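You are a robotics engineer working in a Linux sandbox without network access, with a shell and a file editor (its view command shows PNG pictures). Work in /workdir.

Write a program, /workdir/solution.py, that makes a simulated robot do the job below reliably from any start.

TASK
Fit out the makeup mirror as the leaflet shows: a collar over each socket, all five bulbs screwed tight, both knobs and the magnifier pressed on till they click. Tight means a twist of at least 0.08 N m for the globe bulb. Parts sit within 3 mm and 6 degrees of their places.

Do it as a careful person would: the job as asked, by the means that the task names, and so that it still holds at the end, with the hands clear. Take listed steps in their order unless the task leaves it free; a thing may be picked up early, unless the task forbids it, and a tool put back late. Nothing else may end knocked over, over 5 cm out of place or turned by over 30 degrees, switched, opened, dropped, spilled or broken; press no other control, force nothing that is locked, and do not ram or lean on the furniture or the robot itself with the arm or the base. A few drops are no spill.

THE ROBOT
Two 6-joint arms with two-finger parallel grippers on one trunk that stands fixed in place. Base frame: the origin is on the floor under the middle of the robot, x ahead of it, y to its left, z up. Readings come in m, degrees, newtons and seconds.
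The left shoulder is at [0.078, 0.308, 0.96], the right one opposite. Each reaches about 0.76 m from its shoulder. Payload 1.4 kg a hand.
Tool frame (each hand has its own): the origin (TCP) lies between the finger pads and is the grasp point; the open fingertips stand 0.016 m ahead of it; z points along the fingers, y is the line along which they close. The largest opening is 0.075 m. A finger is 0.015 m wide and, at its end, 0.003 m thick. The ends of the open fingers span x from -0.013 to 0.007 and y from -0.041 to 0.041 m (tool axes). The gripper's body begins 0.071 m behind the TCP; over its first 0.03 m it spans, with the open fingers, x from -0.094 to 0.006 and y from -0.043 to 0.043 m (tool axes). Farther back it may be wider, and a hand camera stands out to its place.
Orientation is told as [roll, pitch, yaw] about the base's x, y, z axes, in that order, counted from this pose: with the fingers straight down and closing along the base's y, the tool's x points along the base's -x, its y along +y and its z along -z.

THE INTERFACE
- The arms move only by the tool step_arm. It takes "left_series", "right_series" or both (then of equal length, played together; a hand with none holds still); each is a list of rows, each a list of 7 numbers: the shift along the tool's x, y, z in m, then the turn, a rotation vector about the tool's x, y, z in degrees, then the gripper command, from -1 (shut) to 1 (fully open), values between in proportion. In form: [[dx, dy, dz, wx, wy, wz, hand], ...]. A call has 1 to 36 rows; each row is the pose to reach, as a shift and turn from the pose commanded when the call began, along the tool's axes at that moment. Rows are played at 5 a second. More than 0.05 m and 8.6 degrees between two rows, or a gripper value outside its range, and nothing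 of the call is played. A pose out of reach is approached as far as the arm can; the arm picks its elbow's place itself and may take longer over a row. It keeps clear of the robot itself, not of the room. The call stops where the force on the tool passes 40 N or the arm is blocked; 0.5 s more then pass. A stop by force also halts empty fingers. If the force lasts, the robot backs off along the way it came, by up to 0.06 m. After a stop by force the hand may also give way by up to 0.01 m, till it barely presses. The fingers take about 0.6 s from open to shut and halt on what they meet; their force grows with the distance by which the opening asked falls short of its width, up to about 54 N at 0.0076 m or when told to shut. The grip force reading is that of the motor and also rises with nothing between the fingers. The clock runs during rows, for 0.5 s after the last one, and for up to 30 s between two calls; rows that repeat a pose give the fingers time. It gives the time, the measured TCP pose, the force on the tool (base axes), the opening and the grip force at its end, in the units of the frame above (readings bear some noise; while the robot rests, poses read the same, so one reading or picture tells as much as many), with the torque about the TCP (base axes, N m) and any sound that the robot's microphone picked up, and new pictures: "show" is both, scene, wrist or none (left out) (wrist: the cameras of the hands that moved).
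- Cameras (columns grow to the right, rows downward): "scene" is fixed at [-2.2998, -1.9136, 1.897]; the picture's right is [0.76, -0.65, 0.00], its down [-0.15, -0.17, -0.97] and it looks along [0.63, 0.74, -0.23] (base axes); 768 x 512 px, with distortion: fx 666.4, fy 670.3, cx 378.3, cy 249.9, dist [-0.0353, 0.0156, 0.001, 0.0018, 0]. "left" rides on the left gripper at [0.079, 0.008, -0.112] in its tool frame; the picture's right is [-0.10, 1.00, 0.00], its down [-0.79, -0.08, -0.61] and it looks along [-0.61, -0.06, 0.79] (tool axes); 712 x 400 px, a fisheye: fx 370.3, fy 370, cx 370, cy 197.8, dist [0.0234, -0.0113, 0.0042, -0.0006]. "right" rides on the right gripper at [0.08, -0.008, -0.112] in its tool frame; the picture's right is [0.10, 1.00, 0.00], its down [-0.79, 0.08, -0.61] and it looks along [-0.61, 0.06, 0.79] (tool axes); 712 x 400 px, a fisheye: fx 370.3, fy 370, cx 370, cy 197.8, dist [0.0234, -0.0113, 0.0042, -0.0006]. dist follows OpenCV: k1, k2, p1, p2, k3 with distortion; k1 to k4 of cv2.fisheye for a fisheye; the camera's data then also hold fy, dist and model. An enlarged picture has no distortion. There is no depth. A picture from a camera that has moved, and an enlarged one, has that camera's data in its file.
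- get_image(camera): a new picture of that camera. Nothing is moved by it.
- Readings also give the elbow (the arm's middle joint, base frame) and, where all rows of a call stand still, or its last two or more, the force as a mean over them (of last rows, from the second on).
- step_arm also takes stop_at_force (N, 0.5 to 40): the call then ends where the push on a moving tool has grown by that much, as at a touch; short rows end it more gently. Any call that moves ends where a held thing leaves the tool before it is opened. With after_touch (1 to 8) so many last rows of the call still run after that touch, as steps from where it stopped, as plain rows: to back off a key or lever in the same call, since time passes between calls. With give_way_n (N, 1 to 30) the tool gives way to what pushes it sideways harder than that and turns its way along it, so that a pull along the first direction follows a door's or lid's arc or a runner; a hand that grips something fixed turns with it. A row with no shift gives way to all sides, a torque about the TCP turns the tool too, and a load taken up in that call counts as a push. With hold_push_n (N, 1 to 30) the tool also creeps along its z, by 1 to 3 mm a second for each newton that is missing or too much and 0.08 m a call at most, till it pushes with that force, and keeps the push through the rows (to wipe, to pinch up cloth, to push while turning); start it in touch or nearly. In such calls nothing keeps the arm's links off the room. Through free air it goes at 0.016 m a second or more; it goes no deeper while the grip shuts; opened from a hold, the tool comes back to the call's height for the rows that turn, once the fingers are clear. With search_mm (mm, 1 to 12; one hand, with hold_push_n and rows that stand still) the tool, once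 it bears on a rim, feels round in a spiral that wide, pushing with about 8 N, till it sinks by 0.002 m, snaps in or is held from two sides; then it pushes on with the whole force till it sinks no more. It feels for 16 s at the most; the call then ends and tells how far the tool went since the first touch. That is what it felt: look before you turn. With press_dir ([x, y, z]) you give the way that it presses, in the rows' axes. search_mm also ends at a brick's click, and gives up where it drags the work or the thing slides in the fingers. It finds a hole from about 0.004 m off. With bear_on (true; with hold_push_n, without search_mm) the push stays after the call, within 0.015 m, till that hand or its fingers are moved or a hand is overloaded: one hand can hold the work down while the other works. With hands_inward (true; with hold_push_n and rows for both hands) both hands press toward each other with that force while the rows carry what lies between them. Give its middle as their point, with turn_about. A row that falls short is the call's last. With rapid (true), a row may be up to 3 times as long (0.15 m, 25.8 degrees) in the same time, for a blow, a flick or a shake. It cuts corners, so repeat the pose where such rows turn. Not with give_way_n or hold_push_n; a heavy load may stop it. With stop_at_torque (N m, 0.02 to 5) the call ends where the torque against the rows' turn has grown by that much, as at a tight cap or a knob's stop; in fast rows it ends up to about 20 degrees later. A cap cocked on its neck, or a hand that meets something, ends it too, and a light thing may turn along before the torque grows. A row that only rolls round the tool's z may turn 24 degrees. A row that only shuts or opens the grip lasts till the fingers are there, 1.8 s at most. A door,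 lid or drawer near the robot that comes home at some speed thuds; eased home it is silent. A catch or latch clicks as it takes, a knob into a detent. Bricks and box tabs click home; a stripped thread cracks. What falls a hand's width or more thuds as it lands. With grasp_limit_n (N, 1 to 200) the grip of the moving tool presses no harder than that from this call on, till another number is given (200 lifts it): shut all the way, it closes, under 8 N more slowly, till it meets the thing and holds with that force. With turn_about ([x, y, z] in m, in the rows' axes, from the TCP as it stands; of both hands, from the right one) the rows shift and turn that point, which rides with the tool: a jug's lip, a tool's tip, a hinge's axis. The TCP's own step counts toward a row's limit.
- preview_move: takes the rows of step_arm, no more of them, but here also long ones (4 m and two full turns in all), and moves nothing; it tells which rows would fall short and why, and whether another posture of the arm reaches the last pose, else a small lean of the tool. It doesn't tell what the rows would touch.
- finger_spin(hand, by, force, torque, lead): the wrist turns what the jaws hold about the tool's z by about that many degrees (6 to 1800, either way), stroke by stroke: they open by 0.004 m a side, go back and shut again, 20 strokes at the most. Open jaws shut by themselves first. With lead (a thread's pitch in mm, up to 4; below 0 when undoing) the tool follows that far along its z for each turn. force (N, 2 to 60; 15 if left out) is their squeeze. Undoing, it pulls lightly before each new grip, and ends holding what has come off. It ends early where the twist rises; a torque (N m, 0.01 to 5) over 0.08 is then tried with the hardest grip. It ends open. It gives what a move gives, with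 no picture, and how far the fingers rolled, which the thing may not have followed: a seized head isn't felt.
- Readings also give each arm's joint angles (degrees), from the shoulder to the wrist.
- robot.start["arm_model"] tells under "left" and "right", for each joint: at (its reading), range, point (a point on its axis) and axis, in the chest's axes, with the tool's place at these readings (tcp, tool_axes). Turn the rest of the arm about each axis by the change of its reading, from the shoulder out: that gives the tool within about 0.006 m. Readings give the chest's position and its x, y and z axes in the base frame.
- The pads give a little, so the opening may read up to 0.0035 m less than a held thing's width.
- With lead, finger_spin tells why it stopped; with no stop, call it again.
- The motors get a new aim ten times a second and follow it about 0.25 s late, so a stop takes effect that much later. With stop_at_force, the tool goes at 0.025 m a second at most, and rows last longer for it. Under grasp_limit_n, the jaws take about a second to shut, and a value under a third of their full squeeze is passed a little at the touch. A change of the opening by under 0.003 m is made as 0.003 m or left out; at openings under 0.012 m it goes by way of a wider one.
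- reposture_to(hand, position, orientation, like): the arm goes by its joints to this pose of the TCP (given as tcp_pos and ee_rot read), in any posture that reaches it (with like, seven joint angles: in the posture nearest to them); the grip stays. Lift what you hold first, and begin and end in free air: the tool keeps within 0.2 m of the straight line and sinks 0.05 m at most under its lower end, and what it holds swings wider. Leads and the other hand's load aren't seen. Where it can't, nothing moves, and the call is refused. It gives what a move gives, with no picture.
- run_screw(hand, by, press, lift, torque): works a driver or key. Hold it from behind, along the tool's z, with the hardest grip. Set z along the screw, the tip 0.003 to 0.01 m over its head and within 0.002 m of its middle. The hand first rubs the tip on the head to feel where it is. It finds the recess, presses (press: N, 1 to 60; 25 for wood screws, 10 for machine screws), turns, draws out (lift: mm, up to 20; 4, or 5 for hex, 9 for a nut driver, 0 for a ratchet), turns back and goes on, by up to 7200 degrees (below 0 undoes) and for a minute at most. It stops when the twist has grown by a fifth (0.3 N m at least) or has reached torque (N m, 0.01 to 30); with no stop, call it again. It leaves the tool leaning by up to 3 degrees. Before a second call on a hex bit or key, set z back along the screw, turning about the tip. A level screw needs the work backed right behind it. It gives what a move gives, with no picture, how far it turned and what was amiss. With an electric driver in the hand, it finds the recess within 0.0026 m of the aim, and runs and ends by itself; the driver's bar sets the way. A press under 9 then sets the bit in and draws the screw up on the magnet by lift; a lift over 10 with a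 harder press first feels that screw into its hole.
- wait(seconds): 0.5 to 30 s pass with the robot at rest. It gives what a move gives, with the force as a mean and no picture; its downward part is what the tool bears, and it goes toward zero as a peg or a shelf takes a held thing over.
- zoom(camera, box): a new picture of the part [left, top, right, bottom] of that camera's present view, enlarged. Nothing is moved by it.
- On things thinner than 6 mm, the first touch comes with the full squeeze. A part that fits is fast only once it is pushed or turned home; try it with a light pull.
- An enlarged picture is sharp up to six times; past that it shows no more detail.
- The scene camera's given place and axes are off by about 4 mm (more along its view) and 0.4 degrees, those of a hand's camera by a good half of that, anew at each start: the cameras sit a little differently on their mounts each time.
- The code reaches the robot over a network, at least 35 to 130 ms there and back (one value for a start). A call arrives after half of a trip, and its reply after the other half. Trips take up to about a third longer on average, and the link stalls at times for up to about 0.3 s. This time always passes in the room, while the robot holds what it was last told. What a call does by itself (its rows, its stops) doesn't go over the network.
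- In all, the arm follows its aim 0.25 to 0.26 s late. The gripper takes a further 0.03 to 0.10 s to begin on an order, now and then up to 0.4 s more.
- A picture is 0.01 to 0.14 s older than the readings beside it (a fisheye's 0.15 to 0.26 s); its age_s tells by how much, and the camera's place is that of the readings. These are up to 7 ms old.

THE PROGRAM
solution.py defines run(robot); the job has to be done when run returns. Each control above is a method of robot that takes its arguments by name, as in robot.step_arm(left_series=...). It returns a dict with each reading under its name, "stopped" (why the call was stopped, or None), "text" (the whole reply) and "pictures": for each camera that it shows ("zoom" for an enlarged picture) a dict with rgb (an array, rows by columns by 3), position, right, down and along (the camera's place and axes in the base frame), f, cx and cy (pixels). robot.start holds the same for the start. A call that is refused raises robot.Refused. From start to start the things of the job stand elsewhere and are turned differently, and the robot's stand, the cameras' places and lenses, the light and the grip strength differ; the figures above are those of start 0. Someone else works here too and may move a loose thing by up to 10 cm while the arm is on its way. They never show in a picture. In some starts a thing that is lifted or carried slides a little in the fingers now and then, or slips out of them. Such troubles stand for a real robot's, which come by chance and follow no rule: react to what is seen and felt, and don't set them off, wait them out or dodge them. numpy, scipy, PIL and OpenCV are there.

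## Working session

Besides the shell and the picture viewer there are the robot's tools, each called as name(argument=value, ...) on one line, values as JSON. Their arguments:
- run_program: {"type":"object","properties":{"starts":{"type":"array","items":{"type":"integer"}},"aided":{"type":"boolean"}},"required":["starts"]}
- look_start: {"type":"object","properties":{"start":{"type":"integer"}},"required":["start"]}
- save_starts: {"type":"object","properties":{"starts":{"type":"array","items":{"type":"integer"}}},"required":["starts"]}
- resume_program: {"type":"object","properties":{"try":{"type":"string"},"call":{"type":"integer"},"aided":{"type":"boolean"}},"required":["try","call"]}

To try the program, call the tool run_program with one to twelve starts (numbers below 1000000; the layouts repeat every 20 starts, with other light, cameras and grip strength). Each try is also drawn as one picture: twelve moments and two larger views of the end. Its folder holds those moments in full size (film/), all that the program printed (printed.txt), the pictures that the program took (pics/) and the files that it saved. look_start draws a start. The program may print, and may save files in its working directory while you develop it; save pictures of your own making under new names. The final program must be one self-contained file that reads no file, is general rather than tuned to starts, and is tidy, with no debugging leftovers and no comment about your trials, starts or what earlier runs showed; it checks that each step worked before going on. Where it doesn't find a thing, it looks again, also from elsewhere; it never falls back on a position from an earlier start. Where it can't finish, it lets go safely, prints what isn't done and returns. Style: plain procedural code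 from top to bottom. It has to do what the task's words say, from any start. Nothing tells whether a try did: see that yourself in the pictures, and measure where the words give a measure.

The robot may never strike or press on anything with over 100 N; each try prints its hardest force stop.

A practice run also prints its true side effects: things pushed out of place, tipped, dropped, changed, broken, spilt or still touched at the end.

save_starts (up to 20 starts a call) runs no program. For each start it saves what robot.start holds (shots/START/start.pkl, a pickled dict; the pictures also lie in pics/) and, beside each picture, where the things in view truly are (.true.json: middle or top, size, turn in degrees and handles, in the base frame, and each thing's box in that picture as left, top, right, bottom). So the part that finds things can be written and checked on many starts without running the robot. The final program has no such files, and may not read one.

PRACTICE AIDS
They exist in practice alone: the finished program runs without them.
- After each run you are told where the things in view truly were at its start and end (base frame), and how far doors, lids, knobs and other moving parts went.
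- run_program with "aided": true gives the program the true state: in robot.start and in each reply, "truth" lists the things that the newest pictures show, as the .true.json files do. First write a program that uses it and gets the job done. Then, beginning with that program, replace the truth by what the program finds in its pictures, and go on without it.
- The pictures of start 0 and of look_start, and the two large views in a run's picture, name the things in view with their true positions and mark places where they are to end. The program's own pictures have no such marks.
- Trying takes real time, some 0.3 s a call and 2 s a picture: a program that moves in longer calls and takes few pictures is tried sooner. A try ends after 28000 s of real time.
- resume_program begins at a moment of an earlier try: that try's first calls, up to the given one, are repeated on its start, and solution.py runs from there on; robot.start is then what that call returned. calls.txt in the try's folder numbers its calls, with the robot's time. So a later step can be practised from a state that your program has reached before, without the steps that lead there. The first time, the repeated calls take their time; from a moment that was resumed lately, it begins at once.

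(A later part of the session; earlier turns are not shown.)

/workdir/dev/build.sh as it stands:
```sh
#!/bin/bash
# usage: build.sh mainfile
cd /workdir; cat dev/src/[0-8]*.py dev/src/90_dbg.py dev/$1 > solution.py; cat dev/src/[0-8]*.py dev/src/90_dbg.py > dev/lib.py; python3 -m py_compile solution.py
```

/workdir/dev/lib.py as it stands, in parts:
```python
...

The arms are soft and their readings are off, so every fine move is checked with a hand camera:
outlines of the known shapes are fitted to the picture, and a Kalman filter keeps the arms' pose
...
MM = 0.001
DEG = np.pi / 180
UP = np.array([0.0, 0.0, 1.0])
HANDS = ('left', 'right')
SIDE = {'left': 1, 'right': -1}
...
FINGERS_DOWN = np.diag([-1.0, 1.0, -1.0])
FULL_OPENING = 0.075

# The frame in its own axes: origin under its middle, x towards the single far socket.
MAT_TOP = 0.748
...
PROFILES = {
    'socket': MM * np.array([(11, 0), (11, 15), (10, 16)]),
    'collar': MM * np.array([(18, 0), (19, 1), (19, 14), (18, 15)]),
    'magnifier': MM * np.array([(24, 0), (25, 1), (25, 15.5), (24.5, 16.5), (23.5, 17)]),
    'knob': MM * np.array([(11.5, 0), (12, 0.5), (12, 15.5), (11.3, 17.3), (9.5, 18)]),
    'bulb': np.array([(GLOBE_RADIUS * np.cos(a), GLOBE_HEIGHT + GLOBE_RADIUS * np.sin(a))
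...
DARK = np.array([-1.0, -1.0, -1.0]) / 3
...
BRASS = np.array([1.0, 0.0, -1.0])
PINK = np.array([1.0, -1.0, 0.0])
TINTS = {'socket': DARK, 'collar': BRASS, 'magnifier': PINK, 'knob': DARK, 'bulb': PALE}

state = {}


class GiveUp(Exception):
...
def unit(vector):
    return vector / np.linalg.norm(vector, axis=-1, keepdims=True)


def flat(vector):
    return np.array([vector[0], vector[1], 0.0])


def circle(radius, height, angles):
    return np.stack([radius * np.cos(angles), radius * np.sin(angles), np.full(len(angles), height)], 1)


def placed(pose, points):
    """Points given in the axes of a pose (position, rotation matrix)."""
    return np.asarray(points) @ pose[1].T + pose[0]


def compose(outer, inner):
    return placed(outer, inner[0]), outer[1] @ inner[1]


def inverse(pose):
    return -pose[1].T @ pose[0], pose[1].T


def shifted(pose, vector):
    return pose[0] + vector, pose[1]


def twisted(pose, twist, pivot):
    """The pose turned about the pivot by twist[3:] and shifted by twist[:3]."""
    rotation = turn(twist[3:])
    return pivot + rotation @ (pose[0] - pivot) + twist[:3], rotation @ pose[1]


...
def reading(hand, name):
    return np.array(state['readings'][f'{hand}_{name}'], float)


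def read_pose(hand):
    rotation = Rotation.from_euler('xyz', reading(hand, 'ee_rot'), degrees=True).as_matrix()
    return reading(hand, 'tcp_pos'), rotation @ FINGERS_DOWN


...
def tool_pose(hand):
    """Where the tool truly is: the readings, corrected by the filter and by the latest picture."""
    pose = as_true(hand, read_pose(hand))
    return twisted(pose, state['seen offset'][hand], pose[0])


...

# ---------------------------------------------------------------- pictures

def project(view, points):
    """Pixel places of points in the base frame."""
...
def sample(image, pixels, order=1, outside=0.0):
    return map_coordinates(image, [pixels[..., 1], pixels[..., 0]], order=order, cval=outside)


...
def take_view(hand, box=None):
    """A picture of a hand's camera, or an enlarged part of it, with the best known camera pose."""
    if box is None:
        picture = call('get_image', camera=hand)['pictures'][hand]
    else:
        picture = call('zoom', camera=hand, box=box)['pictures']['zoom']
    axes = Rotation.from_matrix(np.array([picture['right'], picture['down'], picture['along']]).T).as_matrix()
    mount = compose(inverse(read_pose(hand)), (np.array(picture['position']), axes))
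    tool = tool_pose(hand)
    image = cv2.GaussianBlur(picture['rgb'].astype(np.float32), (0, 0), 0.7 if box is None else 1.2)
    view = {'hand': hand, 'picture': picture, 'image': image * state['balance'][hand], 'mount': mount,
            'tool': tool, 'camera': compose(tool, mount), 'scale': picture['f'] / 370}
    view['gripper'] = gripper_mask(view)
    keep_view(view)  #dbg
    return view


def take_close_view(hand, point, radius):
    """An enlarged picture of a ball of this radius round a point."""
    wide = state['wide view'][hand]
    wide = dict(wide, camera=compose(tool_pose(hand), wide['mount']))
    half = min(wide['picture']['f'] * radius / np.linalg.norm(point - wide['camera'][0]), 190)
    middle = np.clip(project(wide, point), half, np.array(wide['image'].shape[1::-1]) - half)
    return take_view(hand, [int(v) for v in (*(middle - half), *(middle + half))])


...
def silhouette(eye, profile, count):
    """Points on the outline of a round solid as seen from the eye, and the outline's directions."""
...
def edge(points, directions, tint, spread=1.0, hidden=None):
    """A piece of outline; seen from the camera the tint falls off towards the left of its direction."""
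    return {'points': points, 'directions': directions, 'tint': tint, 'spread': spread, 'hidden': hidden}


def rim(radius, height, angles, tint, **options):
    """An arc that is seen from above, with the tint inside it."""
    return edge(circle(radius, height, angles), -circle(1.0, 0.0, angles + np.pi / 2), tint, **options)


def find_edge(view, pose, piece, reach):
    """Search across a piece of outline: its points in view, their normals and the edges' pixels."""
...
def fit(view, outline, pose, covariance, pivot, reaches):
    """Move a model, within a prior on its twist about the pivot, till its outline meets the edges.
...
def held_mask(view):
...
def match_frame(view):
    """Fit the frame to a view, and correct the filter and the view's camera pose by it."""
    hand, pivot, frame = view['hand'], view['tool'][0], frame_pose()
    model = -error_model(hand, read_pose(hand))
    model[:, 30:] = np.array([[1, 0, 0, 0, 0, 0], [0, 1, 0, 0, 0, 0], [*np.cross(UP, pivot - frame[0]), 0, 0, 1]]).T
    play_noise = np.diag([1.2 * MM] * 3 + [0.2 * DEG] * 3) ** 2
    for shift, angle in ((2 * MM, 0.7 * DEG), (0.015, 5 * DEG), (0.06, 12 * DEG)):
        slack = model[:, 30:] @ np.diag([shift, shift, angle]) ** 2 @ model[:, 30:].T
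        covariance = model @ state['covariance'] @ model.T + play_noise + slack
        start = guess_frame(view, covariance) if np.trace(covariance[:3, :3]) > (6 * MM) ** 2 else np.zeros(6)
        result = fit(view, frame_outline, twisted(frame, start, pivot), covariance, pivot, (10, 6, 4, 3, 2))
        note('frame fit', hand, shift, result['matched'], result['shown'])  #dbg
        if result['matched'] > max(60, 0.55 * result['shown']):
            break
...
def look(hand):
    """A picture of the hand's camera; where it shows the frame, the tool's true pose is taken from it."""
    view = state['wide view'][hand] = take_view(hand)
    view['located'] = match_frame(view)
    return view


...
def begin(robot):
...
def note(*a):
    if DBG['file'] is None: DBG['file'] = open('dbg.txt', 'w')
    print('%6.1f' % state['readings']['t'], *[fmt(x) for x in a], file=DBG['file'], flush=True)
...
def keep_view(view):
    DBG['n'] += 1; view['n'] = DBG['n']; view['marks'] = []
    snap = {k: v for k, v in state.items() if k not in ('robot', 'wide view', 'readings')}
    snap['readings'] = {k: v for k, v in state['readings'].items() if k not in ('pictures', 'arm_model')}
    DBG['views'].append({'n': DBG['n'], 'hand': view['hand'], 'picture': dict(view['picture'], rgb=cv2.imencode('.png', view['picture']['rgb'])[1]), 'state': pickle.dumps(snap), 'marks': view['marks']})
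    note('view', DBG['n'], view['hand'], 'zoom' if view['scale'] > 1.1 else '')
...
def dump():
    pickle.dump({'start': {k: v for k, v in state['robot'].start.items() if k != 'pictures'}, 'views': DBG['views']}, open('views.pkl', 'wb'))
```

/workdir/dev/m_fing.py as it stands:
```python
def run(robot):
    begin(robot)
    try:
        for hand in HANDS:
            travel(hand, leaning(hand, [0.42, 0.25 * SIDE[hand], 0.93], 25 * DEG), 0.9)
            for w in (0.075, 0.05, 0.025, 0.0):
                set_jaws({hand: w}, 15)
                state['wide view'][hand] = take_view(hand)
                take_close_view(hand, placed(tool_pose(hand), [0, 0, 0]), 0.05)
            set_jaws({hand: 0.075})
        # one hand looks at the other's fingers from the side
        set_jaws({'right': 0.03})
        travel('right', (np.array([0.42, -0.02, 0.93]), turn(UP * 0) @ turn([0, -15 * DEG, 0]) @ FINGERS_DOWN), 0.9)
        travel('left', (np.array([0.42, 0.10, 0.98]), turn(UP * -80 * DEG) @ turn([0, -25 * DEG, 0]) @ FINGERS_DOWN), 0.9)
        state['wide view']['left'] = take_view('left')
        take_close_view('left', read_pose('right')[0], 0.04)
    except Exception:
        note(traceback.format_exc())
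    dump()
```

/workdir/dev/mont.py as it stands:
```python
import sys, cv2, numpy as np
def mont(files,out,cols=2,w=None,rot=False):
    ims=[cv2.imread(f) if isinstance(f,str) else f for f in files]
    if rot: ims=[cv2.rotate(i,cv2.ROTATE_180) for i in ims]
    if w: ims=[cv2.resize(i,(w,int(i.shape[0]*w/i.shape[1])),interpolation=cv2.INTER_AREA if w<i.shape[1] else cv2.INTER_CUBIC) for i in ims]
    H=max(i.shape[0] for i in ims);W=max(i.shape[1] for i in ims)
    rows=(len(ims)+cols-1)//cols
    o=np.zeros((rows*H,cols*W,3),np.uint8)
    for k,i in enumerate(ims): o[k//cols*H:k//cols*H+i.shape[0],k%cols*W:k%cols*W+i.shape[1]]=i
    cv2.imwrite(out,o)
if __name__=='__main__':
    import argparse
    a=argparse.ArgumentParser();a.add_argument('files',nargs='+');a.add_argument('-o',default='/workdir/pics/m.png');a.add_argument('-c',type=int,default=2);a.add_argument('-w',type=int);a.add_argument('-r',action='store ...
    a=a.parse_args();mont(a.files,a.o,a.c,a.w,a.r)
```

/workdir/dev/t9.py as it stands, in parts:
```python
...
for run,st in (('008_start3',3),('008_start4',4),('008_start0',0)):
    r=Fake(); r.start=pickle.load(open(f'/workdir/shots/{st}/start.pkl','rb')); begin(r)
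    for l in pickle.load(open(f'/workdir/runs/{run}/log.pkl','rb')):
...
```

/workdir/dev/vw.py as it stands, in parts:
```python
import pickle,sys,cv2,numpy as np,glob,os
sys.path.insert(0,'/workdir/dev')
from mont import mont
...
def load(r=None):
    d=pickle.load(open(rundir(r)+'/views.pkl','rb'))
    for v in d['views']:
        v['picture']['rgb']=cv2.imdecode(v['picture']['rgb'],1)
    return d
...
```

View /workdir/pics/m.png

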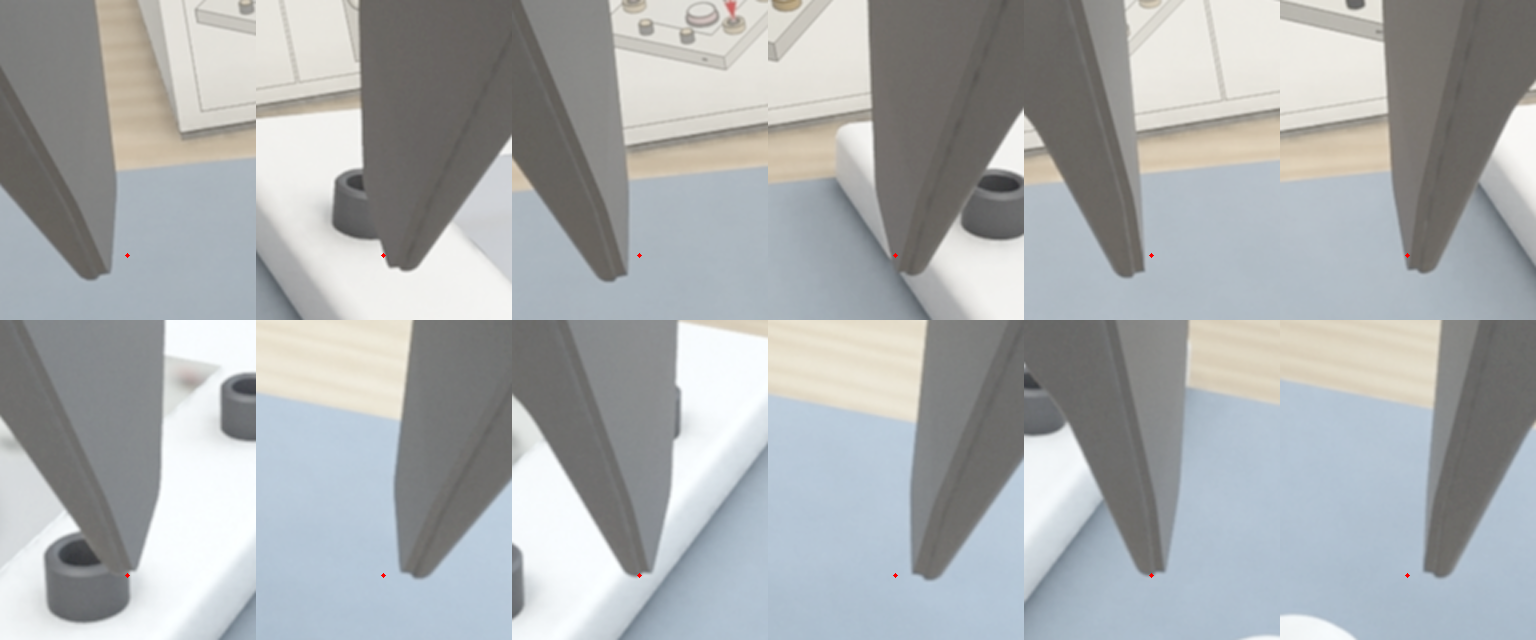

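View /workdir/pics/a.png

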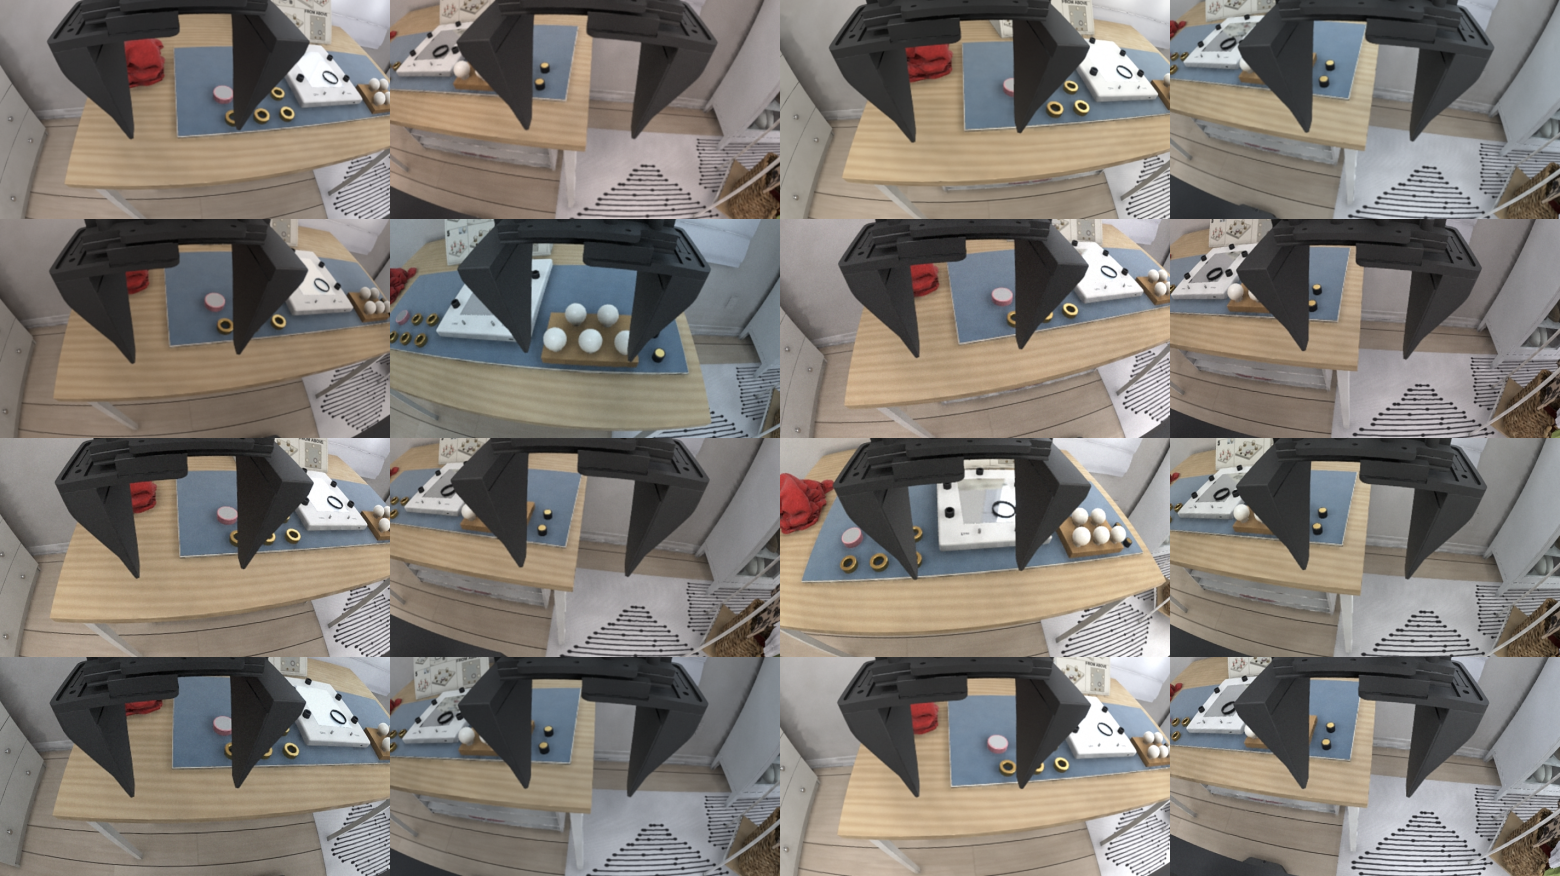

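```bash
cd /workdir; cat > dev/f1.py <<'E'
import os,sys,pickle
sys.path.insert(0,'/workdir/dev'); os.chdir('/tmp')
from lib import *
import lib
from vw import load
from scipy.optimize import least_squares
d=load('012')
class R: start=d['start']
def mk(p,hand,blur):
    axes=Rotation.from_matrix(np.array([p['right'],p['down'],p['along']]).T).as_matrix()
    mount=compose(inverse(read_pose(hand)),(np.array(p['position']),axes))
    return {'hand':hand,'picture':p,'image':cv2.GaussianBlur(p['rgb'].astype(np.float32),(0,0),blur),'camera':mount,'w':float(reading(hand,'width')),'scale':p['f']/370}
def mkview(v):
    st=pickle.loads(v['state']); state.clear(); state.update(st); state['robot']=R
    return mk(v['picture'],v['hand'],1.2)
V=[mkview(v) for v in d['views'] if v['n'] in (2,4,6,10,12,14)]
def poly(q): return MM*np.array([(q[0],0,0),(q[1],0,16),(q[2],0.6,q[6]),(q[2],q[3],q[6]),(q[4],q[5],0)])
def outline(P):
    def f(view,pose):
        out=[]
        for s in (1,-1):
            C=(P+[0,view['w']/2,0])*[1,s,1]
            for a,b,n in zip(C,C[1:],(8,4,3,8)):
                out.append(edge(a+np.linspace(.15,.85,n)[:,None]*(b-a),np.tile(unit(b-a)*s*SG,(n,1)),DARK))
        return out
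    return f
q=np.array([-13,-4,4.5,2.3,6,6,16.])
I=(np.zeros(3),np.eye(3)); cov=np.diag([3*MM]*3+[1e-4]*3)**2
for SG in (1,-1):
    r=fit(V[0],outline(poly(q)),I,cov,np.zeros(3),(30,15,8,4)); print(SG,r['matched'],r['shown'],r['twist'][:3]/MM)
SG=int(sys.argv[1])
T={h:fit([v for v in V if v['hand']==h][0],outline(poly(q)),I,cov,np.zeros(3),(30,15,8,4))['twist'][:3]/MM for h in HANDS}
x=np.r_[q,T['left'],T['right']]
for reach in (10,6,4,3,3):
    obs=[]
    for v in V:
        t=x[7:10] if v['hand']=='left' else x[10:13]
        obs.append([find_edge(v,(t*MM,np.eye(3)),p,reach) for p in outline(poly(x))(v,None)])
    def res(x):
        o=[]
        for v,ob in zip(V,obs):
            t=x[7:10] if v['hand']=='left' else x[10:13]
            for p,e in zip(outline(poly(x))(v,None),ob):
                if len(p['points'])==len(e['pixels']): o.append(((project(v,p['points']+t*MM)-e['pixels'])*e['normals']).sum(1)*e['found'])
        return np.r_[np.concatenate(o),0.05*x[7:],0.02*(x[:7]-q)]
    s=least_squares(res,x,loss='soft_l1',f_scale=0.5); x=s.x; print(x,np.std(s.fun))
P=poly(x); ts={h:[] for h in HANDS}
for st in range(20):
    S=pickle.load(open(f'/workdir/shots/{st}/start.pkl','rb')); state['readings']=S
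    for h in HANDS:
        v=mk(S['pictures'][h],h,0.7)
        r=fit(v,outline(P),I,cov,np.zeros(3),(14,8,4,2)); ts[h].append(r['twist'][:3]/MM)
        print(st,h,r['matched'],r['twist'][:3]/MM, end=' | ' if h=='left' else '\n')
for h in HANDS: print(h,np.mean(ts[h],0),np.std(ts[h],0))
print(P/MM)
E
python3 dev/f1.py 1 | head -2
```

```text
1 21 46 [1.4677 1.0053 0.195 ]
-1 7 46 [ 0.6133 -3.8233  1.0169]
```

```bash
cd /workdir; python3 dev/f1.py 1
```

```text
1 21 46 [1.4677 1.0053 0.195 ]
-1 7 46 [ 0.6133 -3.8233  1.0169]
[-17.3596  -3.8068   5.1801   3.4051   7.2781   4.5954  16.588    1.489    0.8064  -1.2206  -1.8418  -1.6038   0.2478] 1.5756794634353042
[-18.5774  -3.9296   5.2934   3.2405   7.2605   4.8891  16.8258   1.3664   0.8183  -1.3037  -1.9226  -1.5962   0.0784] 1.1627121670244014
[-18.6893  -3.9205   5.3905   3.1963   7.1715   4.9609  16.7593   1.3434   0.8176  -1.3336  -1.9064  -1.587    0.0253] 1.050308942757706
[-18.6082  -3.8418   5.2994   3.2363   7.2344   4.8972  16.8452   1.3678   0.8256  -1.2766  -1.9134  -1.5892   0.1362] 0.9376240443760754
[-18.5809  -3.8243   5.3298   3.2165   7.2084   4.9148  16.7775   1.3732   0.8239  -1.2477  -1.9115  -1.5885   0.1766] 0.9291224608864362
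0 left 42 [-0.3061  1.9233 -3.2405] | 0 right 46 [-1.6641 -2.3705 -3.5692]
1 left 45 [ 1.74    0.5776 -0.8164] | 1 right 46 [-1.1572 -1.7083 -0.6411]
2 left 46 [2.1983 1.8975 1.3782] | 2 right 46 [-0.917  -0.3603  1.4611]
3 left 43 [-2.6255 -1.0651  1.2266] | 3 right 45 [-3.6742  1.7235  3.837 ]
4 left 44 [-0.5917 -2.8962 -1.2486] | 4 right 44 [-0.1156  1.4754 -2.7221]
5 left 41 [ 0.5435 -0.5866 -0.0267] | 5 right 44 [-2.6539  0.7851  1.8362]
6 left 45 [-0.563   1.2189 -0.4031] | 6 right 45 [-2.892   0.767   1.0886]
7 left 44 [-1.7708 -1.888   0.7439] | 7 right 44 [-0.2396  0.2264 -0.3454]
8 left 45 [ 1.4391 -1.1129  0.5036] | 8 right 46 [ 0.3584 -2.0286  1.1214]
9 left 45 [-2.9083  0.9858  0.0713] | 9 right 45 [ 2.7981  1.4926 -2.1038]
10 left 43 [-4.0064 -0.1364  0.7012] | 10 right 45 [-0.2386  0.8757 -3.3431]
11 left 46 [ 1.2787  0.3656 -0.6994] | 11 right 43 [ 1.7308 -0.14   -1.1975]
12 left 45 [-0.0564  1.6721 -0.0232] | 12 right 46 [-0.8094 -0.1652 -4.3822]
13 left 45 [-2.0674 -0.8576  0.4816] | 13 right 46 [ 0.771   0.3855 -2.8781]
14 left 46 [ 2.8475  0.6934 -2.9505] | 14 right 45 [ 0.2608 -2.1908 -0.5601]
15 left 44 [ 3.0375  1.0528 -0.8608] | 15 right 45 [ 1.1813 -1.3454  0.1186]
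16 left 44 [-0.6031  0.6875  1.9631] | 16 right 45 [-4.266  -1.6983  5.2385]
17 left 44 [ 0.3209 -0.2447 -1.349 ] | 17 right 46 [0.8773 0.222  1.6163]
18 left 44 [ 1.6308 -0.6835 -0.5997] | 18 right 46 [ 1.0976 -0.2515  1.4609]
19 left 44 [-0.5307 -1.5222  2.4604] | 19 right 46 [ 0.3793 -1.392  -0.3375]
left [-0.0496  0.0041 -0.1344] [1.8991 1.2913 1.4052]
right [-0.4587 -0.2849 -0.2151] [1.7855 1.2708 2.4452]
[[-18.5809   0.       0.    ]
 [ -3.8243   0.      16.    ]
 [  5.3298   0.6     16.7775]
 [  5.3298   3.2165  16.7775]
 [  7.2084   4.9148   0.    ]]
```

```bash
cd /workdir
cat > dev/src/35_parts.py <<'E'

# ---------------------------------------------------------------- finding the parts

def finger_outline(view, pose):
    pieces = []
    for side in (1, -1):
        corners = (FINGER_TIP + [0, reading(view['hand'], 'width') / 2, 0]) * [1, side, 1]
        for start, end, count in zip(corners, corners[1:], (8, 4, 3, 8)):
            points = start + np.linspace(0.15, 0.85, count)[:, None] * (end - start)
            pieces.append(edge(points, np.tile(side * unit(end - start), (count, 1)), DARK))
    return pieces


def calibrate_mount(hand):
    """Find how far the camera sits from its given place, by the fingertips in its pictures."""
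    for close, spread, reaches in ((False, 3 * MM, (14, 8, 4, 2)), (True, MM, (8, 4, 3))):
        view = take_close_view(hand, placed(tool_pose(hand), [0, 0, 0.008]), 0.05) if close else take_view(hand)
        result = fit(view, finger_outline, view['tool'], loose(spread, 0.0), view['tool'][0], reaches)
        note('mount', hand, result['matched'], result['shown'], result['twist'][:3] @ view['tool'][1] / MM)  #dbg
        if result['matched'] > 25:
            state['mount error'][hand] += result['twist'][:3] @ view['tool'][1]


def part_outline(kind, hidden):
    """A part's outline and the rim of what is set into its top."""
    def outline(view, pose):
        eye = placed(inverse(pose), view['camera'][0])
        pieces = [edge(*silhouette(eye, PROFILES[kind], 48), TINTS[kind], hidden=hidden)]
        if kind in INLAYS:
            radius, height, tint = INLAYS[kind]
            pieces.append(rim(radius, height, np.linspace(0, 2 * np.pi, 32, endpoint=False), tint, hidden=hidden))
        return pieces
    return outline


def outline_contrast(view, kind, feet, hidden):
    """How well the picture agrees with an upright part standing at each of these places."""
    profile = PROFILES[kind]
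    rays = unit(feet + UP * profile[:, 1].mean() - view['camera'][0])
    right = unit(np.cross(rays, UP))
    angles = (np.arange(16)[:, None] + 0.5) * np.pi / 8
    normals = np.cos(angles) * right[:, None] + np.sin(angles) * np.cross(right, rays)[:, None]
    level = normals * [1, 1, 0]
    corner = profile[(np.stack([np.linalg.norm(level, axis=2), normals[..., 2]], 2) @ profile.T).argmax(2)]
    border = feet[:, None] + corner[..., :1] * unit(level) + corner[..., 1:] * UP
    inside, outside = (project(view, border + sign * 1.8 * MM * normals) for sign in (-1, 1))
    tinted = np.log(view['image'] + 8) @ TINTS[kind].astype(np.float32)
    contrast = np.clip((sample(tinted, inside) - sample(tinted, outside)) / 0.25, -0.5, 1.0)
    shown = (sample(hidden, inside, order=0, outside=1) + sample(hidden, outside, order=0, outside=1)) == 0
    return np.where(shown.sum(1) >= 9, (contrast * shown).sum(1) / (shown.sum(1) + 2), 0.0)


def colour_at(view, points):
    """The typical brightness, red over green and green over blue at these points, as logarithms."""
    red, green, blue = (np.log(sample(view['image'][..., k], project(view, points)) + 8) for k in range(3))
    return np.median([green - np.log(208), red - green, green - blue], axis=1)


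def spot_parts(view, kind, around, radius):
    """The feet of the parts of a kind that the view shows within a radius of a place, best first."""
    steps = np.arange(-radius, radius, 2 * MM)
    feet = flat(around) + np.stack([*np.meshgrid(steps, steps), np.zeros((len(steps),) * 2)], 2).reshape(-1, 3)
    feet = feet[np.linalg.norm(feet - flat(around), axis=1) < radius]
    feet[:, 2] = MAT_TOP + (BULB_STAND if kind == 'bulb' else 0.0)
    hidden = held_mask(view)
    scores = outline_contrast(view, kind, feet, hidden)
    found = []
    while scores.max() > 0.4:
        foot = feet[scores.argmax()]
        score = scores.max()  #dbg
        scores[np.linalg.norm(feet - foot, axis=1) < 1.5 * PROFILES[kind][:, 0].max()] = 0
        result = fit(view, part_outline(kind, hidden), (foot, np.eye(3)), loose([5 * MM, 5 * MM, MM], 0.3 * DEG), foot, (5, 3, 2))
        radius, height = COLOUR_SPOTS[kind]
        colour = colour_at(view, placed(result['pose'], circle(radius, height, np.arange(12) * np.pi / 6)))
        note('spot', kind, result['pose'][0], 'score %.2f' % score, result['matched'], result['shown'], colour)  #dbg
        if result['matched'] > max(25, 0.6 * result['shown']):
            found.append(result['pose'][0])
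    return found

E
python3 - <<'E'
import re
p='/workdir/dev/src/00_head.py'; s=open(p).read()
s=s.replace("FULL_OPENING = 0.075\n","FULL_OPENING = 0.075\nFINGER_TIP = MM * np.array([(-18.8, 0, 0), (-4, 0, 16), (5.1, 0.6, 16.6), (5.1, 3.2, 16.6), (7, 4.9, 0)])\n")
s=s.replace("\nstate = {}\n","""INLAYS = {'collar': (0.013, 0.015, DARK), 'magnifier': (0.0225, 0.017, -PINK), 'knob': (0.009, 0.018, BRASS)}
COLOUR_SPOTS = {'collar': (0.0155, 0.015), 'magnifier': (0.012, 0.017), 'knob': (0.004, 0.018), 'bulb': (0.010, 0.045)}
BULB_STAND = 0.006

state = {}
""")
s=s.replace("def twisted(",'''def loose(shift, angle):
    """The covariance of a twist that is about so large."""
    return np.diag(np.r_[np.ones(3) * shift, np.ones(3) * angle] + 1e-6) ** 2


def twisted(''')
open(p,'w').write(s)
p='/workdir/dev/src/20_see.py'; s=open(p).read()
s=s.replace("    mount = compose(inverse(read_pose(hand)), (np.array(picture['position']), axes))\n","    mount = shifted(compose(inverse(read_pose(hand)), (np.array(picture['position']), axes)), -state['mount error'][hand])\n")
s=s.replace("    keep_view(view)  #dbg\n","    if box is None:\n        state['wide view'][hand] = view\n    keep_view(view)  #dbg\n")
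s=s.replace("    half = min(wide['picture']['f']","    half = min(wide['picture']['f']")
open(p,'w').write(s)
p='/workdir/dev/src/30_frame.py'; s=open(p).read()
s=s.replace("view = state['wide view'][hand] = take_view(hand)","view = take_view(hand)")
s=s.replace("np.diag([1.2 * MM] * 3 + [0.2 * DEG] * 3) ** 2","loose(1.2 * MM, 0.2 * DEG)")
open(p,'w').write(s)
p='/workdir/dev/src/40_start.py'; s=open(p).read()
s=s.replace("                  'seen offset'","                  'mount error': {hand: np.zeros(3) for hand in HANDS},\n                  'seen offset'")
open(p,'w').write(s)
E
mv dev/src/40_start.py dev/src/80_start.py
cat > dev/t10.py <<'E'
import pickle,sys,time,os
sys.path.insert(0,'/workdir/dev'); os.chdir('/tmp')
from lib import *
import lib
class Fake:
    def get_image(s,camera): return dict(s.l['r'],pictures={camera:s.l['pic']})
for run,st in (('008_start3',3),('008_start4',4),('008_start0',0)):
    r=Fake(); r.start=pickle.load(open(f'/workdir/shots/{st}/start.pkl','rb')); begin(r)
    for i,l in enumerate(pickle.load(open(f'/workdir/runs/{run}/log.pkl','rb'))):
        if 'model' not in l['pic']: continue
        r.l=l; state['seen offset'][l['hand']]=np.zeros(6); v=look(l['hand'])
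        if i in (11,14,16,29,32,34,36):
            for kind in (('collar','magnifier') if l['hand']=='left' else ('bulb','knob')):
                t=time.time(); f=spot_parts(v,kind,np.array([0.52,0.27*SIDE[l['hand']],0]),0.2); note('  =>',kind,len(f),'%.2f'%(time.time()-t))
E
dev/build.sh m_fing.py; python3 dev/t10.py; grep -E "spot|=>" /tmp/dbg.txt | cut -c8- | head -120
```

```text
spot collar [0.4872 0.1763 0.7472] score 0.89 63 80 [-0.1383 0.1726 0.4298]
spot collar [0.5567 0.2476 0.7472] score 0.89 57 80 [-0.4473 0.2160 0.4786]
spot collar [0.5573 0.1774 0.7479] score 0.87 53 68 [-0.1778 0.1716 0.4150]
spot collar [0.4861 0.2470 0.7477] score 0.85 29 55 [-0.5206 0.2070 0.4682]
spot collar [0.5657 0.3225 0.7480] score 0.45 11 57 [-0.193 0.020 -0.014]
  => collar 3 0.31
spot magnifier [0.5609 0.3279 0.7482] score 0.82 33 45 [-0.183 0.007 -0.006]
spot magnifier [0.4785 0.2470 0.7480] score 0.43 9 47 [-1.308 0.018 0.156]
  => magnifier 1 0.32
spot collar [0.4863 0.1771 0.7478] score 0.89 67 80 [0.0148 0.1303 0.3900]
spot collar [0.5568 0.1775 0.7478] score 0.89 64 80 [0.1013 0.1006 0.3275]
spot collar [0.5563 0.2481 0.7476] score 0.89 59 80 [-0.4115 0.2105 0.4581]
spot collar [0.4863 0.2472 0.7470] score 0.82 42 49 [-0.2280 0.1347 0.4067]
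  => collar 4 0.23
spot magnifier [0.5596 0.3287 0.7493] score 0.79 63 80 [-0.181 0.014 -0.008]
  => magnifier 1 0.19
spot collar [0.4867 0.1775 0.7477] score 0.89 63 80 [-0.1764 0.1781 0.4117]
spot collar [0.5577 0.1777 0.7474] score 0.89 60 80 [-0.4224 0.2049 0.4123]
spot collar [0.4861 0.2479 0.7478] score 0.89 59 80 [-0.4438 0.2227 0.4840]
spot collar [0.4860 0.3186 0.7475] score 0.88 52 71 [-0.4992 0.2306 0.4720]
spot collar [0.5566 0.2484 0.7476] score 0.86 32 33 [-0.4790 0.2132 0.4354]
  => collar 5 0.27
spot magnifier [0.5595 0.3286 0.7492] score 0.78 62 80 [-0.189 0.019 -0.007]
  => magnifier 1 0.26
spot bulb [0.5552 -0.2863 0.7540] score 0.89 47 48 [-0.039 0.033 0.028]
spot bulb [0.4909 -0.1909 0.7543] score 0.89 48 48 [0.068 0.028 0.023]
spot bulb [0.4913 -0.2546 0.7540] score 0.87 37 37 [0.034 0.026 0.020]
spot bulb [0.5551 -0.2226 0.7539] score 0.85 31 34 [-0.065 0.026 0.019]
spot bulb [0.6176 -0.1208 0.7539] score 0.52 12 34 [0.069 0.018 0.003]
spot bulb [0.5100 -0.1307 0.7541] score 0.44 15 48 [0.054 0.018 0.005]
spot bulb [0.5521 -0.1195 0.7540] score 0.43 13 48 [-0.056 0.017 -0.002]
  => bulb 4 0.39
spot knob [0.5402 -0.1353 0.7481] score 0.56 17 80 [-0.6445 -0.0010 -0.0406]
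spot knob [0.5477 -0.2765 0.7481] score 0.52 9 80 [-1.161 0.215 0.267]
spot knob [0.4551 -0.2170 0.7480] score 0.50 11 57 [-1.018 -0.118 -0.121]
spot knob [0.5486 -0.2267 0.7480] score 0.49 14 80 [-1.033 0.126 0.120]
spot knob [0.6207 -0.1355 0.7481] score 0.48 9 45 [-0.4032 -0.0122 -0.0385]
spot knob [0.5176 -0.1341 0.7480] score 0.46 17 80 [-0.6662 0.0004 -0.0260]
spot knob [0.5002 -0.0795 0.7480] score 0.42 9 57 [-0.7955 -0.0446 -0.0563]
spot knob [0.5003 -0.0993 0.7480] score 0.42 11 80 [-0.8389 -0.0547 -0.0572]
  => knob 0 0.30
spot bulb [0.4903 -0.3194 0.7547] score 0.89 43 48 [-0.052 0.032 0.030]
spot bulb [0.4901 -0.2555 0.7546] score 0.89 44 48 [0.014 0.031 0.027]
spot bulb [0.4900 -0.1915 0.7545] score 0.89 44 48 [0.068 0.029 0.029]
spot bulb [0.5531 -0.2236 0.7549] score 0.76 44 48 [-0.105 0.030 0.030]
spot bulb [0.5535 -0.2873 0.7548] score 0.71 37 42 [-0.149 0.030 0.033]
spot bulb [0.5130 -0.1233 0.7542] score 0.50 16 48 [0.027 0.020 0.005]
spot bulb [0.5055 -0.0981 0.7541] score 0.41 12 48 [0.012 0.019 0.006]
spot bulb [0.4481 -0.4147 0.7540] score 0.41 3 24 [-0.230 0.118 0.158]
  => bulb 5 0.42
spot knob [0.5824 -0.1353 0.7482] score 0.58 17 80 [-0.5303 -0.0090 -0.0359]
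spot knob [0.4882 -0.3910 0.7488] score 0.58 56 63 [-0.0093 0.1429 0.4058]
spot knob [0.4840 -0.3104 0.7479] score 0.54 7 60 [-1.085 0.208 0.267]
spot knob [0.5763 -0.2196 0.7479] score 0.54 22 80 [-0.5656 0.0558 0.0568]
spot knob [0.5385 -0.3758 0.7479] score 0.54 14 80 [-2.1 -0.0 -0.1]
spot knob [0.5585 -0.2843 0.7480] score 0.53 14 80 [-1.213 0.154 0.164]
spot knob [0.5254 -0.1342 0.7481] score 0.50 15 80 [-0.7593 0.0005 -0.0246]
spot knob [0.4831 -0.3736 0.7480] score 0.48 6 49 [-1.675 -0.084 -0.111]
spot knob [0.5472 -0.3903 0.7489] score 0.47 63 80 [0.0751 0.1134 0.3737]
spot knob [0.5590 -0.2112 0.7482] score 0.46 15 80 [-0.9797 0.1706 0.1900]
spot knob [0.5789 -0.2717 0.7480] score 0.45 13 80 [-0.6169 0.0842 0.0843]
spot knob [0.5908 -0.1507 0.7481] score 0.44 11 50 [-0.7346 -0.0849 -0.1091]
spot knob [0.5031 -0.1413 0.7482] score 0.44 16 80 [-1.015 -0.044 -0.074]
spot knob [0.5599 -0.1353 0.7479] score 0.44 14 80 [-0.6114 -0.0037 -0.0355]
spot knob [0.5026 -0.1030 0.7480] score 0.42 15 80 [-0.4836 0.0182 -0.0005]
spot knob [0.5422 -0.1347 0.7481] score 0.42 13 80 [-0.6840 -0.0042 -0.0334]
  => knob 2 0.46
spot bulb [0.4892 -0.3203 0.7552] score 0.89 44 48 [0.080 0.029 0.027]
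spot bulb [0.4888 -0.2564 0.7550] score 0.89 47 48 [0.109 0.031 0.028]
spot bulb [0.4897 -0.1915 0.7540] score 0.80 26 28 [0.074 0.025 0.020]
spot bulb [0.5537 -0.2881 0.7548] score 0.65 35 48 [0.026 0.034 0.031]
spot bulb [0.5867 -0.1528 0.7544] score 0.51 17 48 [0.124 0.017 0.004]
spot bulb [0.5525 -0.2246 0.7550] score 0.49 32 48 [0.052 0.035 0.030]
spot bulb [0.6224 -0.1276 0.7540] score 0.41 16 48 [0.058 0.021 0.010]
  => bulb 5 0.41
spot knob [0.4709 -0.3878 0.7484] score 0.73 18 64 [-1.899 -0.027 -0.085]
spot knob [0.5876 -0.1301 0.7479] score 0.63 16 80 [-0.3545 0.0019 -0.0300]
spot knob [0.4865 -0.3916 0.7496] score 0.60 60 80 [0.0840 0.1199 0.3885]
spot knob [0.5164 -0.1880 0.7478] score 0.54 19 80 [-0.6725 0.1356 0.1400]
spot knob [0.5249 -0.3885 0.7483] score 0.51 19 80 [-2.1 -0.0 -0.1]
spot knob [0.6160 -0.1337 0.7481] score 0.51 19 80 [-0.3289 -0.0136 -0.0298]
spot knob [0.5742 -0.2381 0.7480] score 0.50 24 80 [-0.8644 0.1970 0.2754]
spot knob [0.5795 -0.2685 0.7481] score 0.47 15 80 [-0.3403 0.0580 0.0530]
spot knob [0.5467 -0.3916 0.7490] score 0.46 61 80 [0.0996 0.1145 0.3641]
spot knob [0.5930 -0.2160 0.7482] score 0.43 15 80 [-0.4073 0.0559 0.0512]
spot knob [0.5963 -0.1972 0.7481] score 0.41 17 80 [-0.075 0.042 0.040]
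spot knob [0.5155 -0.2719 0.7480] score 0.40 12 80 [-0.8971 0.2189 0.2963]
  => knob 2 0.41
spot bulb [0.4876 -0.2563 0.7551] score 0.88 39 44 [0.015 0.035 0.030]
spot bulb [0.4874 -0.3203 0.7554] score 0.87 40 42 [-0.068 0.034 0.037]
spot bulb [0.6034 -0.1390 0.7543] score 0.42 7 25 [-1.736 0.009 0.009]
  => bulb 2 0.30
spot knob [0.5290 -0.3911 0.7485] score 0.62 14 80 [-2.0 -0.0 -0.1]
spot knob [0.4684 -0.3906 0.7481] score 0.55 12 80 [-1.927 0.003 -0.067]
spot knob [0.5758 -0.2389 0.7480] score 0.52 26 80 [-0.8653 0.2116 0.2619]
spot knob [0.5299 -0.2627 0.7479] score 0.50 8 80 [-0.8229 0.2283 0.3000]
spot knob [0.5441 -0.3916 0.7500] score 0.50 61 80 [0.0310 0.1087 0.3187]
spot knob [0.6453 -0.1771 0.7475] score 0.46 22 80 [-0.233 0.037 0.029]
spot knob [0.6615 -0.2542 0.7489] score 0.44 25 80 [-0.144 0.036 0.034]
spot knob [0.6283 -0.1084 0.7482] score 0.42 11 44 [0.022 0.014 0.000]
spot knob [0.6622 -0.2817 0.7479] score 0.41 9 32 [-0.3277 -0.0662 -0.0847]
  => knob 1 0.35
spot collar [0.5606 0.1459 0.7477] score 0.89 63 80 [0.0421 0.1180 0.3795]
spot collar [0.4906 0.1475 0.7475] score 0.89 64 80 [0.0250 0.1308 0.4060]
spot collar [0.4923 0.2181 0.7475] score 0.89 62 80 [-0.3470 0.1894 0.4636]
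spot collar [0.5624 0.2161 0.7477] score 0.86 48 61 [-0.3941 0.1999 0.4755]
  => collar 4 0.28
spot magnifier [0.5692 0.2965 0.7486] score 0.88 64 80 [-0.123 -0.003 0.002]
  => magnifier 1 0.30
spot collar [0.5605 0.1459 0.7480] score 0.89 67 80 [0.197 0.030 0.265]
spot collar [0.4902 0.1477 0.7479] score 0.89 67 80 [0.0561 0.1155 0.3668]
spot collar [0.5628 0.2160 0.7473] score 0.89 63 80 [-0.2620 0.1751 0.4285]
spot collar [0.4926 0.2174 0.7471] score 0.86 58 67 [0.1032 0.1100 0.3867]
  => collar 4 0.27
spot magnifier [0.5684 0.2967 0.7493] score 0.83 63 80 [-0.112 -0.001 0.002]
  => magnifier 1 0.29
spot collar [0.5598 0.1456 0.7474] score 0.89 61 80 [-0.4030 0.1819 0.4001]
spot collar [0.4913 0.2885 0.7481] score 0.89 62 80 [-0.4677 0.2114 0.4868]
spot collar [0.4898 0.2180 0.7482] score 0.88 61 77 [-0.4468 0.2056 0.4877]
spot collar [0.4885 0.1474 0.7480] score 0.87 42 53 [-0.0001 0.1227 0.3368]
```

```bash
cd /workdir; python3 - <<'E'
p='/workdir/dev/src/35_parts.py'; s=open(p).read()
old=s[s.index("    inside, outside = (project"):s.index("def colour_at")]
new='''    pairs = [(border - 1.8 * MM * normals, border + 1.8 * MM * normals, TINTS[kind])]
    if kind in INLAYS:
        radius, height, tint = INLAYS[kind]
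        pairs.append((*(feet[:, None] + circle(radius + step, height, angles[::2, 0] * 2) for step in (-2.2 * MM, 1.8 * MM)), tint))
    total, count = 0.0, 0
    for inside, outside, tint in pairs:
        inside, outside = project(view, inside), project(view, outside)
        tinted = np.log(view['image'] + 8) @ tint.astype(np.float32)
        shown = (sample(hidden, inside, order=0, outside=1) + sample(hidden, outside, order=0, outside=1)) == 0
        total += (np.clip((sample(tinted, inside) - sample(tinted, outside)) / 0.25, -0.3, 1.0) * shown).sum(1)
        count += shown.sum(1)
    return total / np.maximum(count + 2, 14 * len(pairs))


'''
s=s.replace(old,new.replace("angles[::2, 0] * 2","angles[:, 0]"))
open(p,'w').write(s)
E
cat > dev/t11.py <<'E'
import pickle,sys,time,os
sys.path.insert(0,'/workdir/dev'); os.chdir('/tmp')
from lib import *
import lib
from scipy.optimize import least_squares
class Fake:
    def get_image(s,camera): return dict(s.l['r'],pictures={camera:s.l['pic']})
    def zoom(s,camera,box): return dict(s.l['r'],pictures={'zoom':s.l['pic']})
items={k:[] for k in ('collar','magnifier','knob','bulb')}
for run,st in (('008_start3',3),('008_start4',4),('008_start0',0)):
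    r=Fake(); r.start=pickle.load(open(f'/workdir/shots/{st}/start.pkl','rb')); begin(r)
    for i,l in enumerate(pickle.load(open(f'/workdir/runs/{run}/log.pkl','rb'))):
        r.l=l
        if 'model' in l['pic']:
            state['seen offset'][l['hand']]=np.zeros(6); v=look(l['hand']); found=[]
            if i in (14,16,32,34,36):
                for kind in (('collar','magnifier') if l['hand']=='left' else ('bulb','knob')):
                    found+=[(kind,f) for f in spot_parts(v,kind,np.array([0.52,0.27*SIDE[l['hand']],0]),0.2)]
        elif found:
            z=take_view(l['hand'],[0,0,1,1])
            for kind,f in found:
                res=fit(z,part_outline(kind,z['gripper']),(f,np.eye(3)),loose(2*MM,0.3*DEG),f,(10,6,4))
                if res['shown']>=(48 if kind=='bulb' else 75):
                    items[kind].append((z,res['pose'])); print(kind,z['n'],res['matched'],res['shown'],(res['pose'][0]-f)/MM, 'scale %.1f'%z['scale'])
dump()
def shape(kind,q):
    if kind=='collar': return MM*np.array([(19-q[0],0),(19,q[0]),(19,q[2]-q[1]),(19-q[1],q[2])]),(q[3]*MM,q[2]*MM,DARK)
    if kind=='magnifier': return MM*np.array([(25-q[0],0),(25,q[0]),(25,q[2]-q[1]),(25-.3*q[1],q[2]-.3*q[1]),(25-q[1],q[2])]),(q[3]*MM,q[4]*MM,-PINK)
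    if kind=='knob': return MM*np.array([(12-q[0],0),(12,q[0]),(12,q[2]-q[1]),(12-.3*q[1],q[2]-.3*q[1]),(12-q[1],q[2])]),(q[3]*MM,q[4]*MM,BRASS)
for kind,q in (('collar',[1,1,15,13,0]),('magnifier',[1,1.5,17,22.5,17]),('knob',[.5,2.5,18,9,18])):
    q0=np.array(q,float); it=items[kind]; x=np.r_[q0,np.zeros(3*len(it))]
    def setq(q): PROFILES[kind],INLAYS[kind]=shape(kind,q)
    for reach in (8,5,3,3):
        setq(x); obs=[]
        for k,(z,pose) in enumerate(it):
            P=shifted(pose,x[5+3*k:8+3*k]*MM); obs.append([find_edge(z,P,p,reach) for p in part_outline(kind,None)(z,P)])
        def res(x):
            setq(x); o=[]
            for k,(z,pose) in enumerate(it):
                P=shifted(pose,x[5+3*k:8+3*k]*MM)
                for p,e in zip(part_outline(kind,None)(z,P),obs[k]):
                    if len(p['points'])==len(e['pixels']): o.append(((project(z,placed(P,p['points']))-e['pixels'])*e['normals']).sum(1)*e['found'])
            return np.r_[np.concatenate(o),0.05*x[5:],0.1*(x[:5]-q0)]
        s=least_squares(res,x,loss='cauchy',f_scale=0.5,max_nfev=8,diff_step=None,x_scale=1.0); x=s.x
    print(kind,x[:5],'med',np.median(np.abs(s.fun)),'z',np.array([p[0][2]/MM+x[7+3*k] for k,(z,p) in enumerate(it)]).round(1))
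E
dev/build.sh m_fing.py; time python3 dev/t11.py; grep -E "spot knob" /tmp/dbg.txt | cut -c8- | head -20
```

```text
magnifier 13 56 80 [-0.3626  0.3546  0.4658] scale 3.2
collar 15 70 80 [-0.4611  0.7001  0.7284] scale 3.2
collar 15 50 80 [-0.4022  0.5519  0.6588] scale 3.2
bulb 28 48 48 [0.0755 0.3883 0.182 ] scale 3.2
bulb 28 45 48 [0.3771 0.5073 0.2359] scale 3.2
knob 30 68 80 [-1.3487  0.5494  2.2228] scale 3.2
knob 30 70 80 [-1.6399  0.6505  2.3466] scale 3.2
knob 32 66 80 [-1.5189  0.6167  1.5798] scale 3.2
knob 32 61 80 [-0.9365  0.4246  1.3752] scale 3.2
magnifier 45 58 80 [0.0118 0.3585 0.1019] scale 3.2
collar 47 53 78 [-0.4282  0.2419  0.6408] scale 3.2
bulb 60 47 48 [0.2369 0.3332 0.1276] scale 3.2
bulb 60 42 48 [0.7901 0.4904 0.0398] scale 3.2
knob 62 71 80 [-1.5119  0.9957  2.3318] scale 3.2
knob 62 69 80 [-1.8384  0.9991  3.007 ] scale 3.2
knob 64 61 80 [-2.0104  0.9225  2.5045] scale 3.2
knob 64 71 80 [-3.1466  1.1019  2.9088] scale 3.2
magnifier 77 55 80 [-0.2873  0.2778  0.4353] scale 3.2
collar 79 49 80 [-0.7023  0.6821  0.937 ] scale 3.2
collar 79 68 80 [-0.8958  0.7108  1.0062] scale 3.2
bulb 92 48 48 [ 0.3352  0.3866 -0.0241] scale 3.2
bulb 92 43 48 [-0.2246  0.4747  0.4222] scale 3.2
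knob 96 54 80 [-1.4704  0.5172  1.9017] scale 3.2
knob 96 74 80 [-2.7066  0.651   2.3825] scale 3.2
collar [ 0.4014  0.9001 14.7638 12.6839  0.    ] med 0.11925495711483322 z [748.1 748.1 748.6 748.7 748.6]
magnifier [ 0.9105  0.8358 16.714  21.9901 17.1719] med 0.07251526865310129 z [749.4 749.1 749.5]
knob [ 0.0021  2.2122 18.102   9.0123 18.0544] med 0.2534389441397706 z [751.3 751.7 751.3 751.2 752.  751.8 751.8 752.2 751.4 751.6]
spot knob [0.5470 -0.3902 0.7491] score 0.72 63 80 [0.0749 0.1133 0.3737]
spot knob [0.4881 -0.3909 0.7489] score 0.71 55 63 [-0.0093 0.1430 0.4058]
spot knob [0.4824 -0.3405 0.7479] score 0.44 10 50 [-0.6778 0.2171 0.2875]
spot knob [0.5466 -0.3916 0.7491] score 0.71 60 80 [0.0996 0.1145 0.3641]
spot knob [0.4865 -0.3916 0.7496] score 0.70 60 80 [0.0840 0.1199 0.3885]
spot knob [0.5082 -0.1979 0.7481] score 0.44 22 80 [-1.106 0.219 0.287]
spot knob [0.5743 -0.2383 0.7480] score 0.43 20 80 [-0.8587 0.1997 0.2760]
spot knob [0.5309 -0.3416 0.7480] score 0.43 5 80 [-0.4912 0.2115 0.2838]
spot knob [0.5731 -0.1708 0.7478] score 0.41 18 80 [-0.4245 0.2197 0.3164]
spot knob [0.4975 -0.3422 0.7479] score 0.41 10 80 [-0.7377 0.2120 0.2700]
spot knob [0.5289 -0.1899 0.7479] score 0.41 14 80 [-0.6930 0.2264 0.3081]
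spot knob [0.5445 -0.3916 0.7498] score 0.69 59 80 [0.0309 0.1087 0.3187]
spot knob [0.4843 -0.3914 0.7500] score 0.69 60 80 [0.0294 0.1134 0.3662]
spot knob [0.5750 -0.2395 0.7483] score 0.46 28 80 [-0.8643 0.2120 0.2633]
spot knob [0.4645 -0.3893 0.7484] score 0.41 17 80 [-1.980 -0.023 -0.077]
spot knob [0.5376 -0.4187 0.7488] score 0.68 58 80 [0.1430 0.0865 0.3347]
spot knob [0.4799 -0.4184 0.7479] score 0.46 33 33 [-0.0717 0.1479 0.4102]
spot knob [0.5249 -0.4083 0.7482] score 0.40 14 80 [-1.963 0.019 -0.065]
spot knob [0.4772 -0.4185 0.7500] score 0.62 56 80 [0.2262 0.0041 0.3613]
spot knob [0.5377 -0.4204 0.7487] score 0.60 50 80 [0.2328 0.0005 0.3246]
real	0m42.204s
user	0m46.235s
sys	0m4.215s
```

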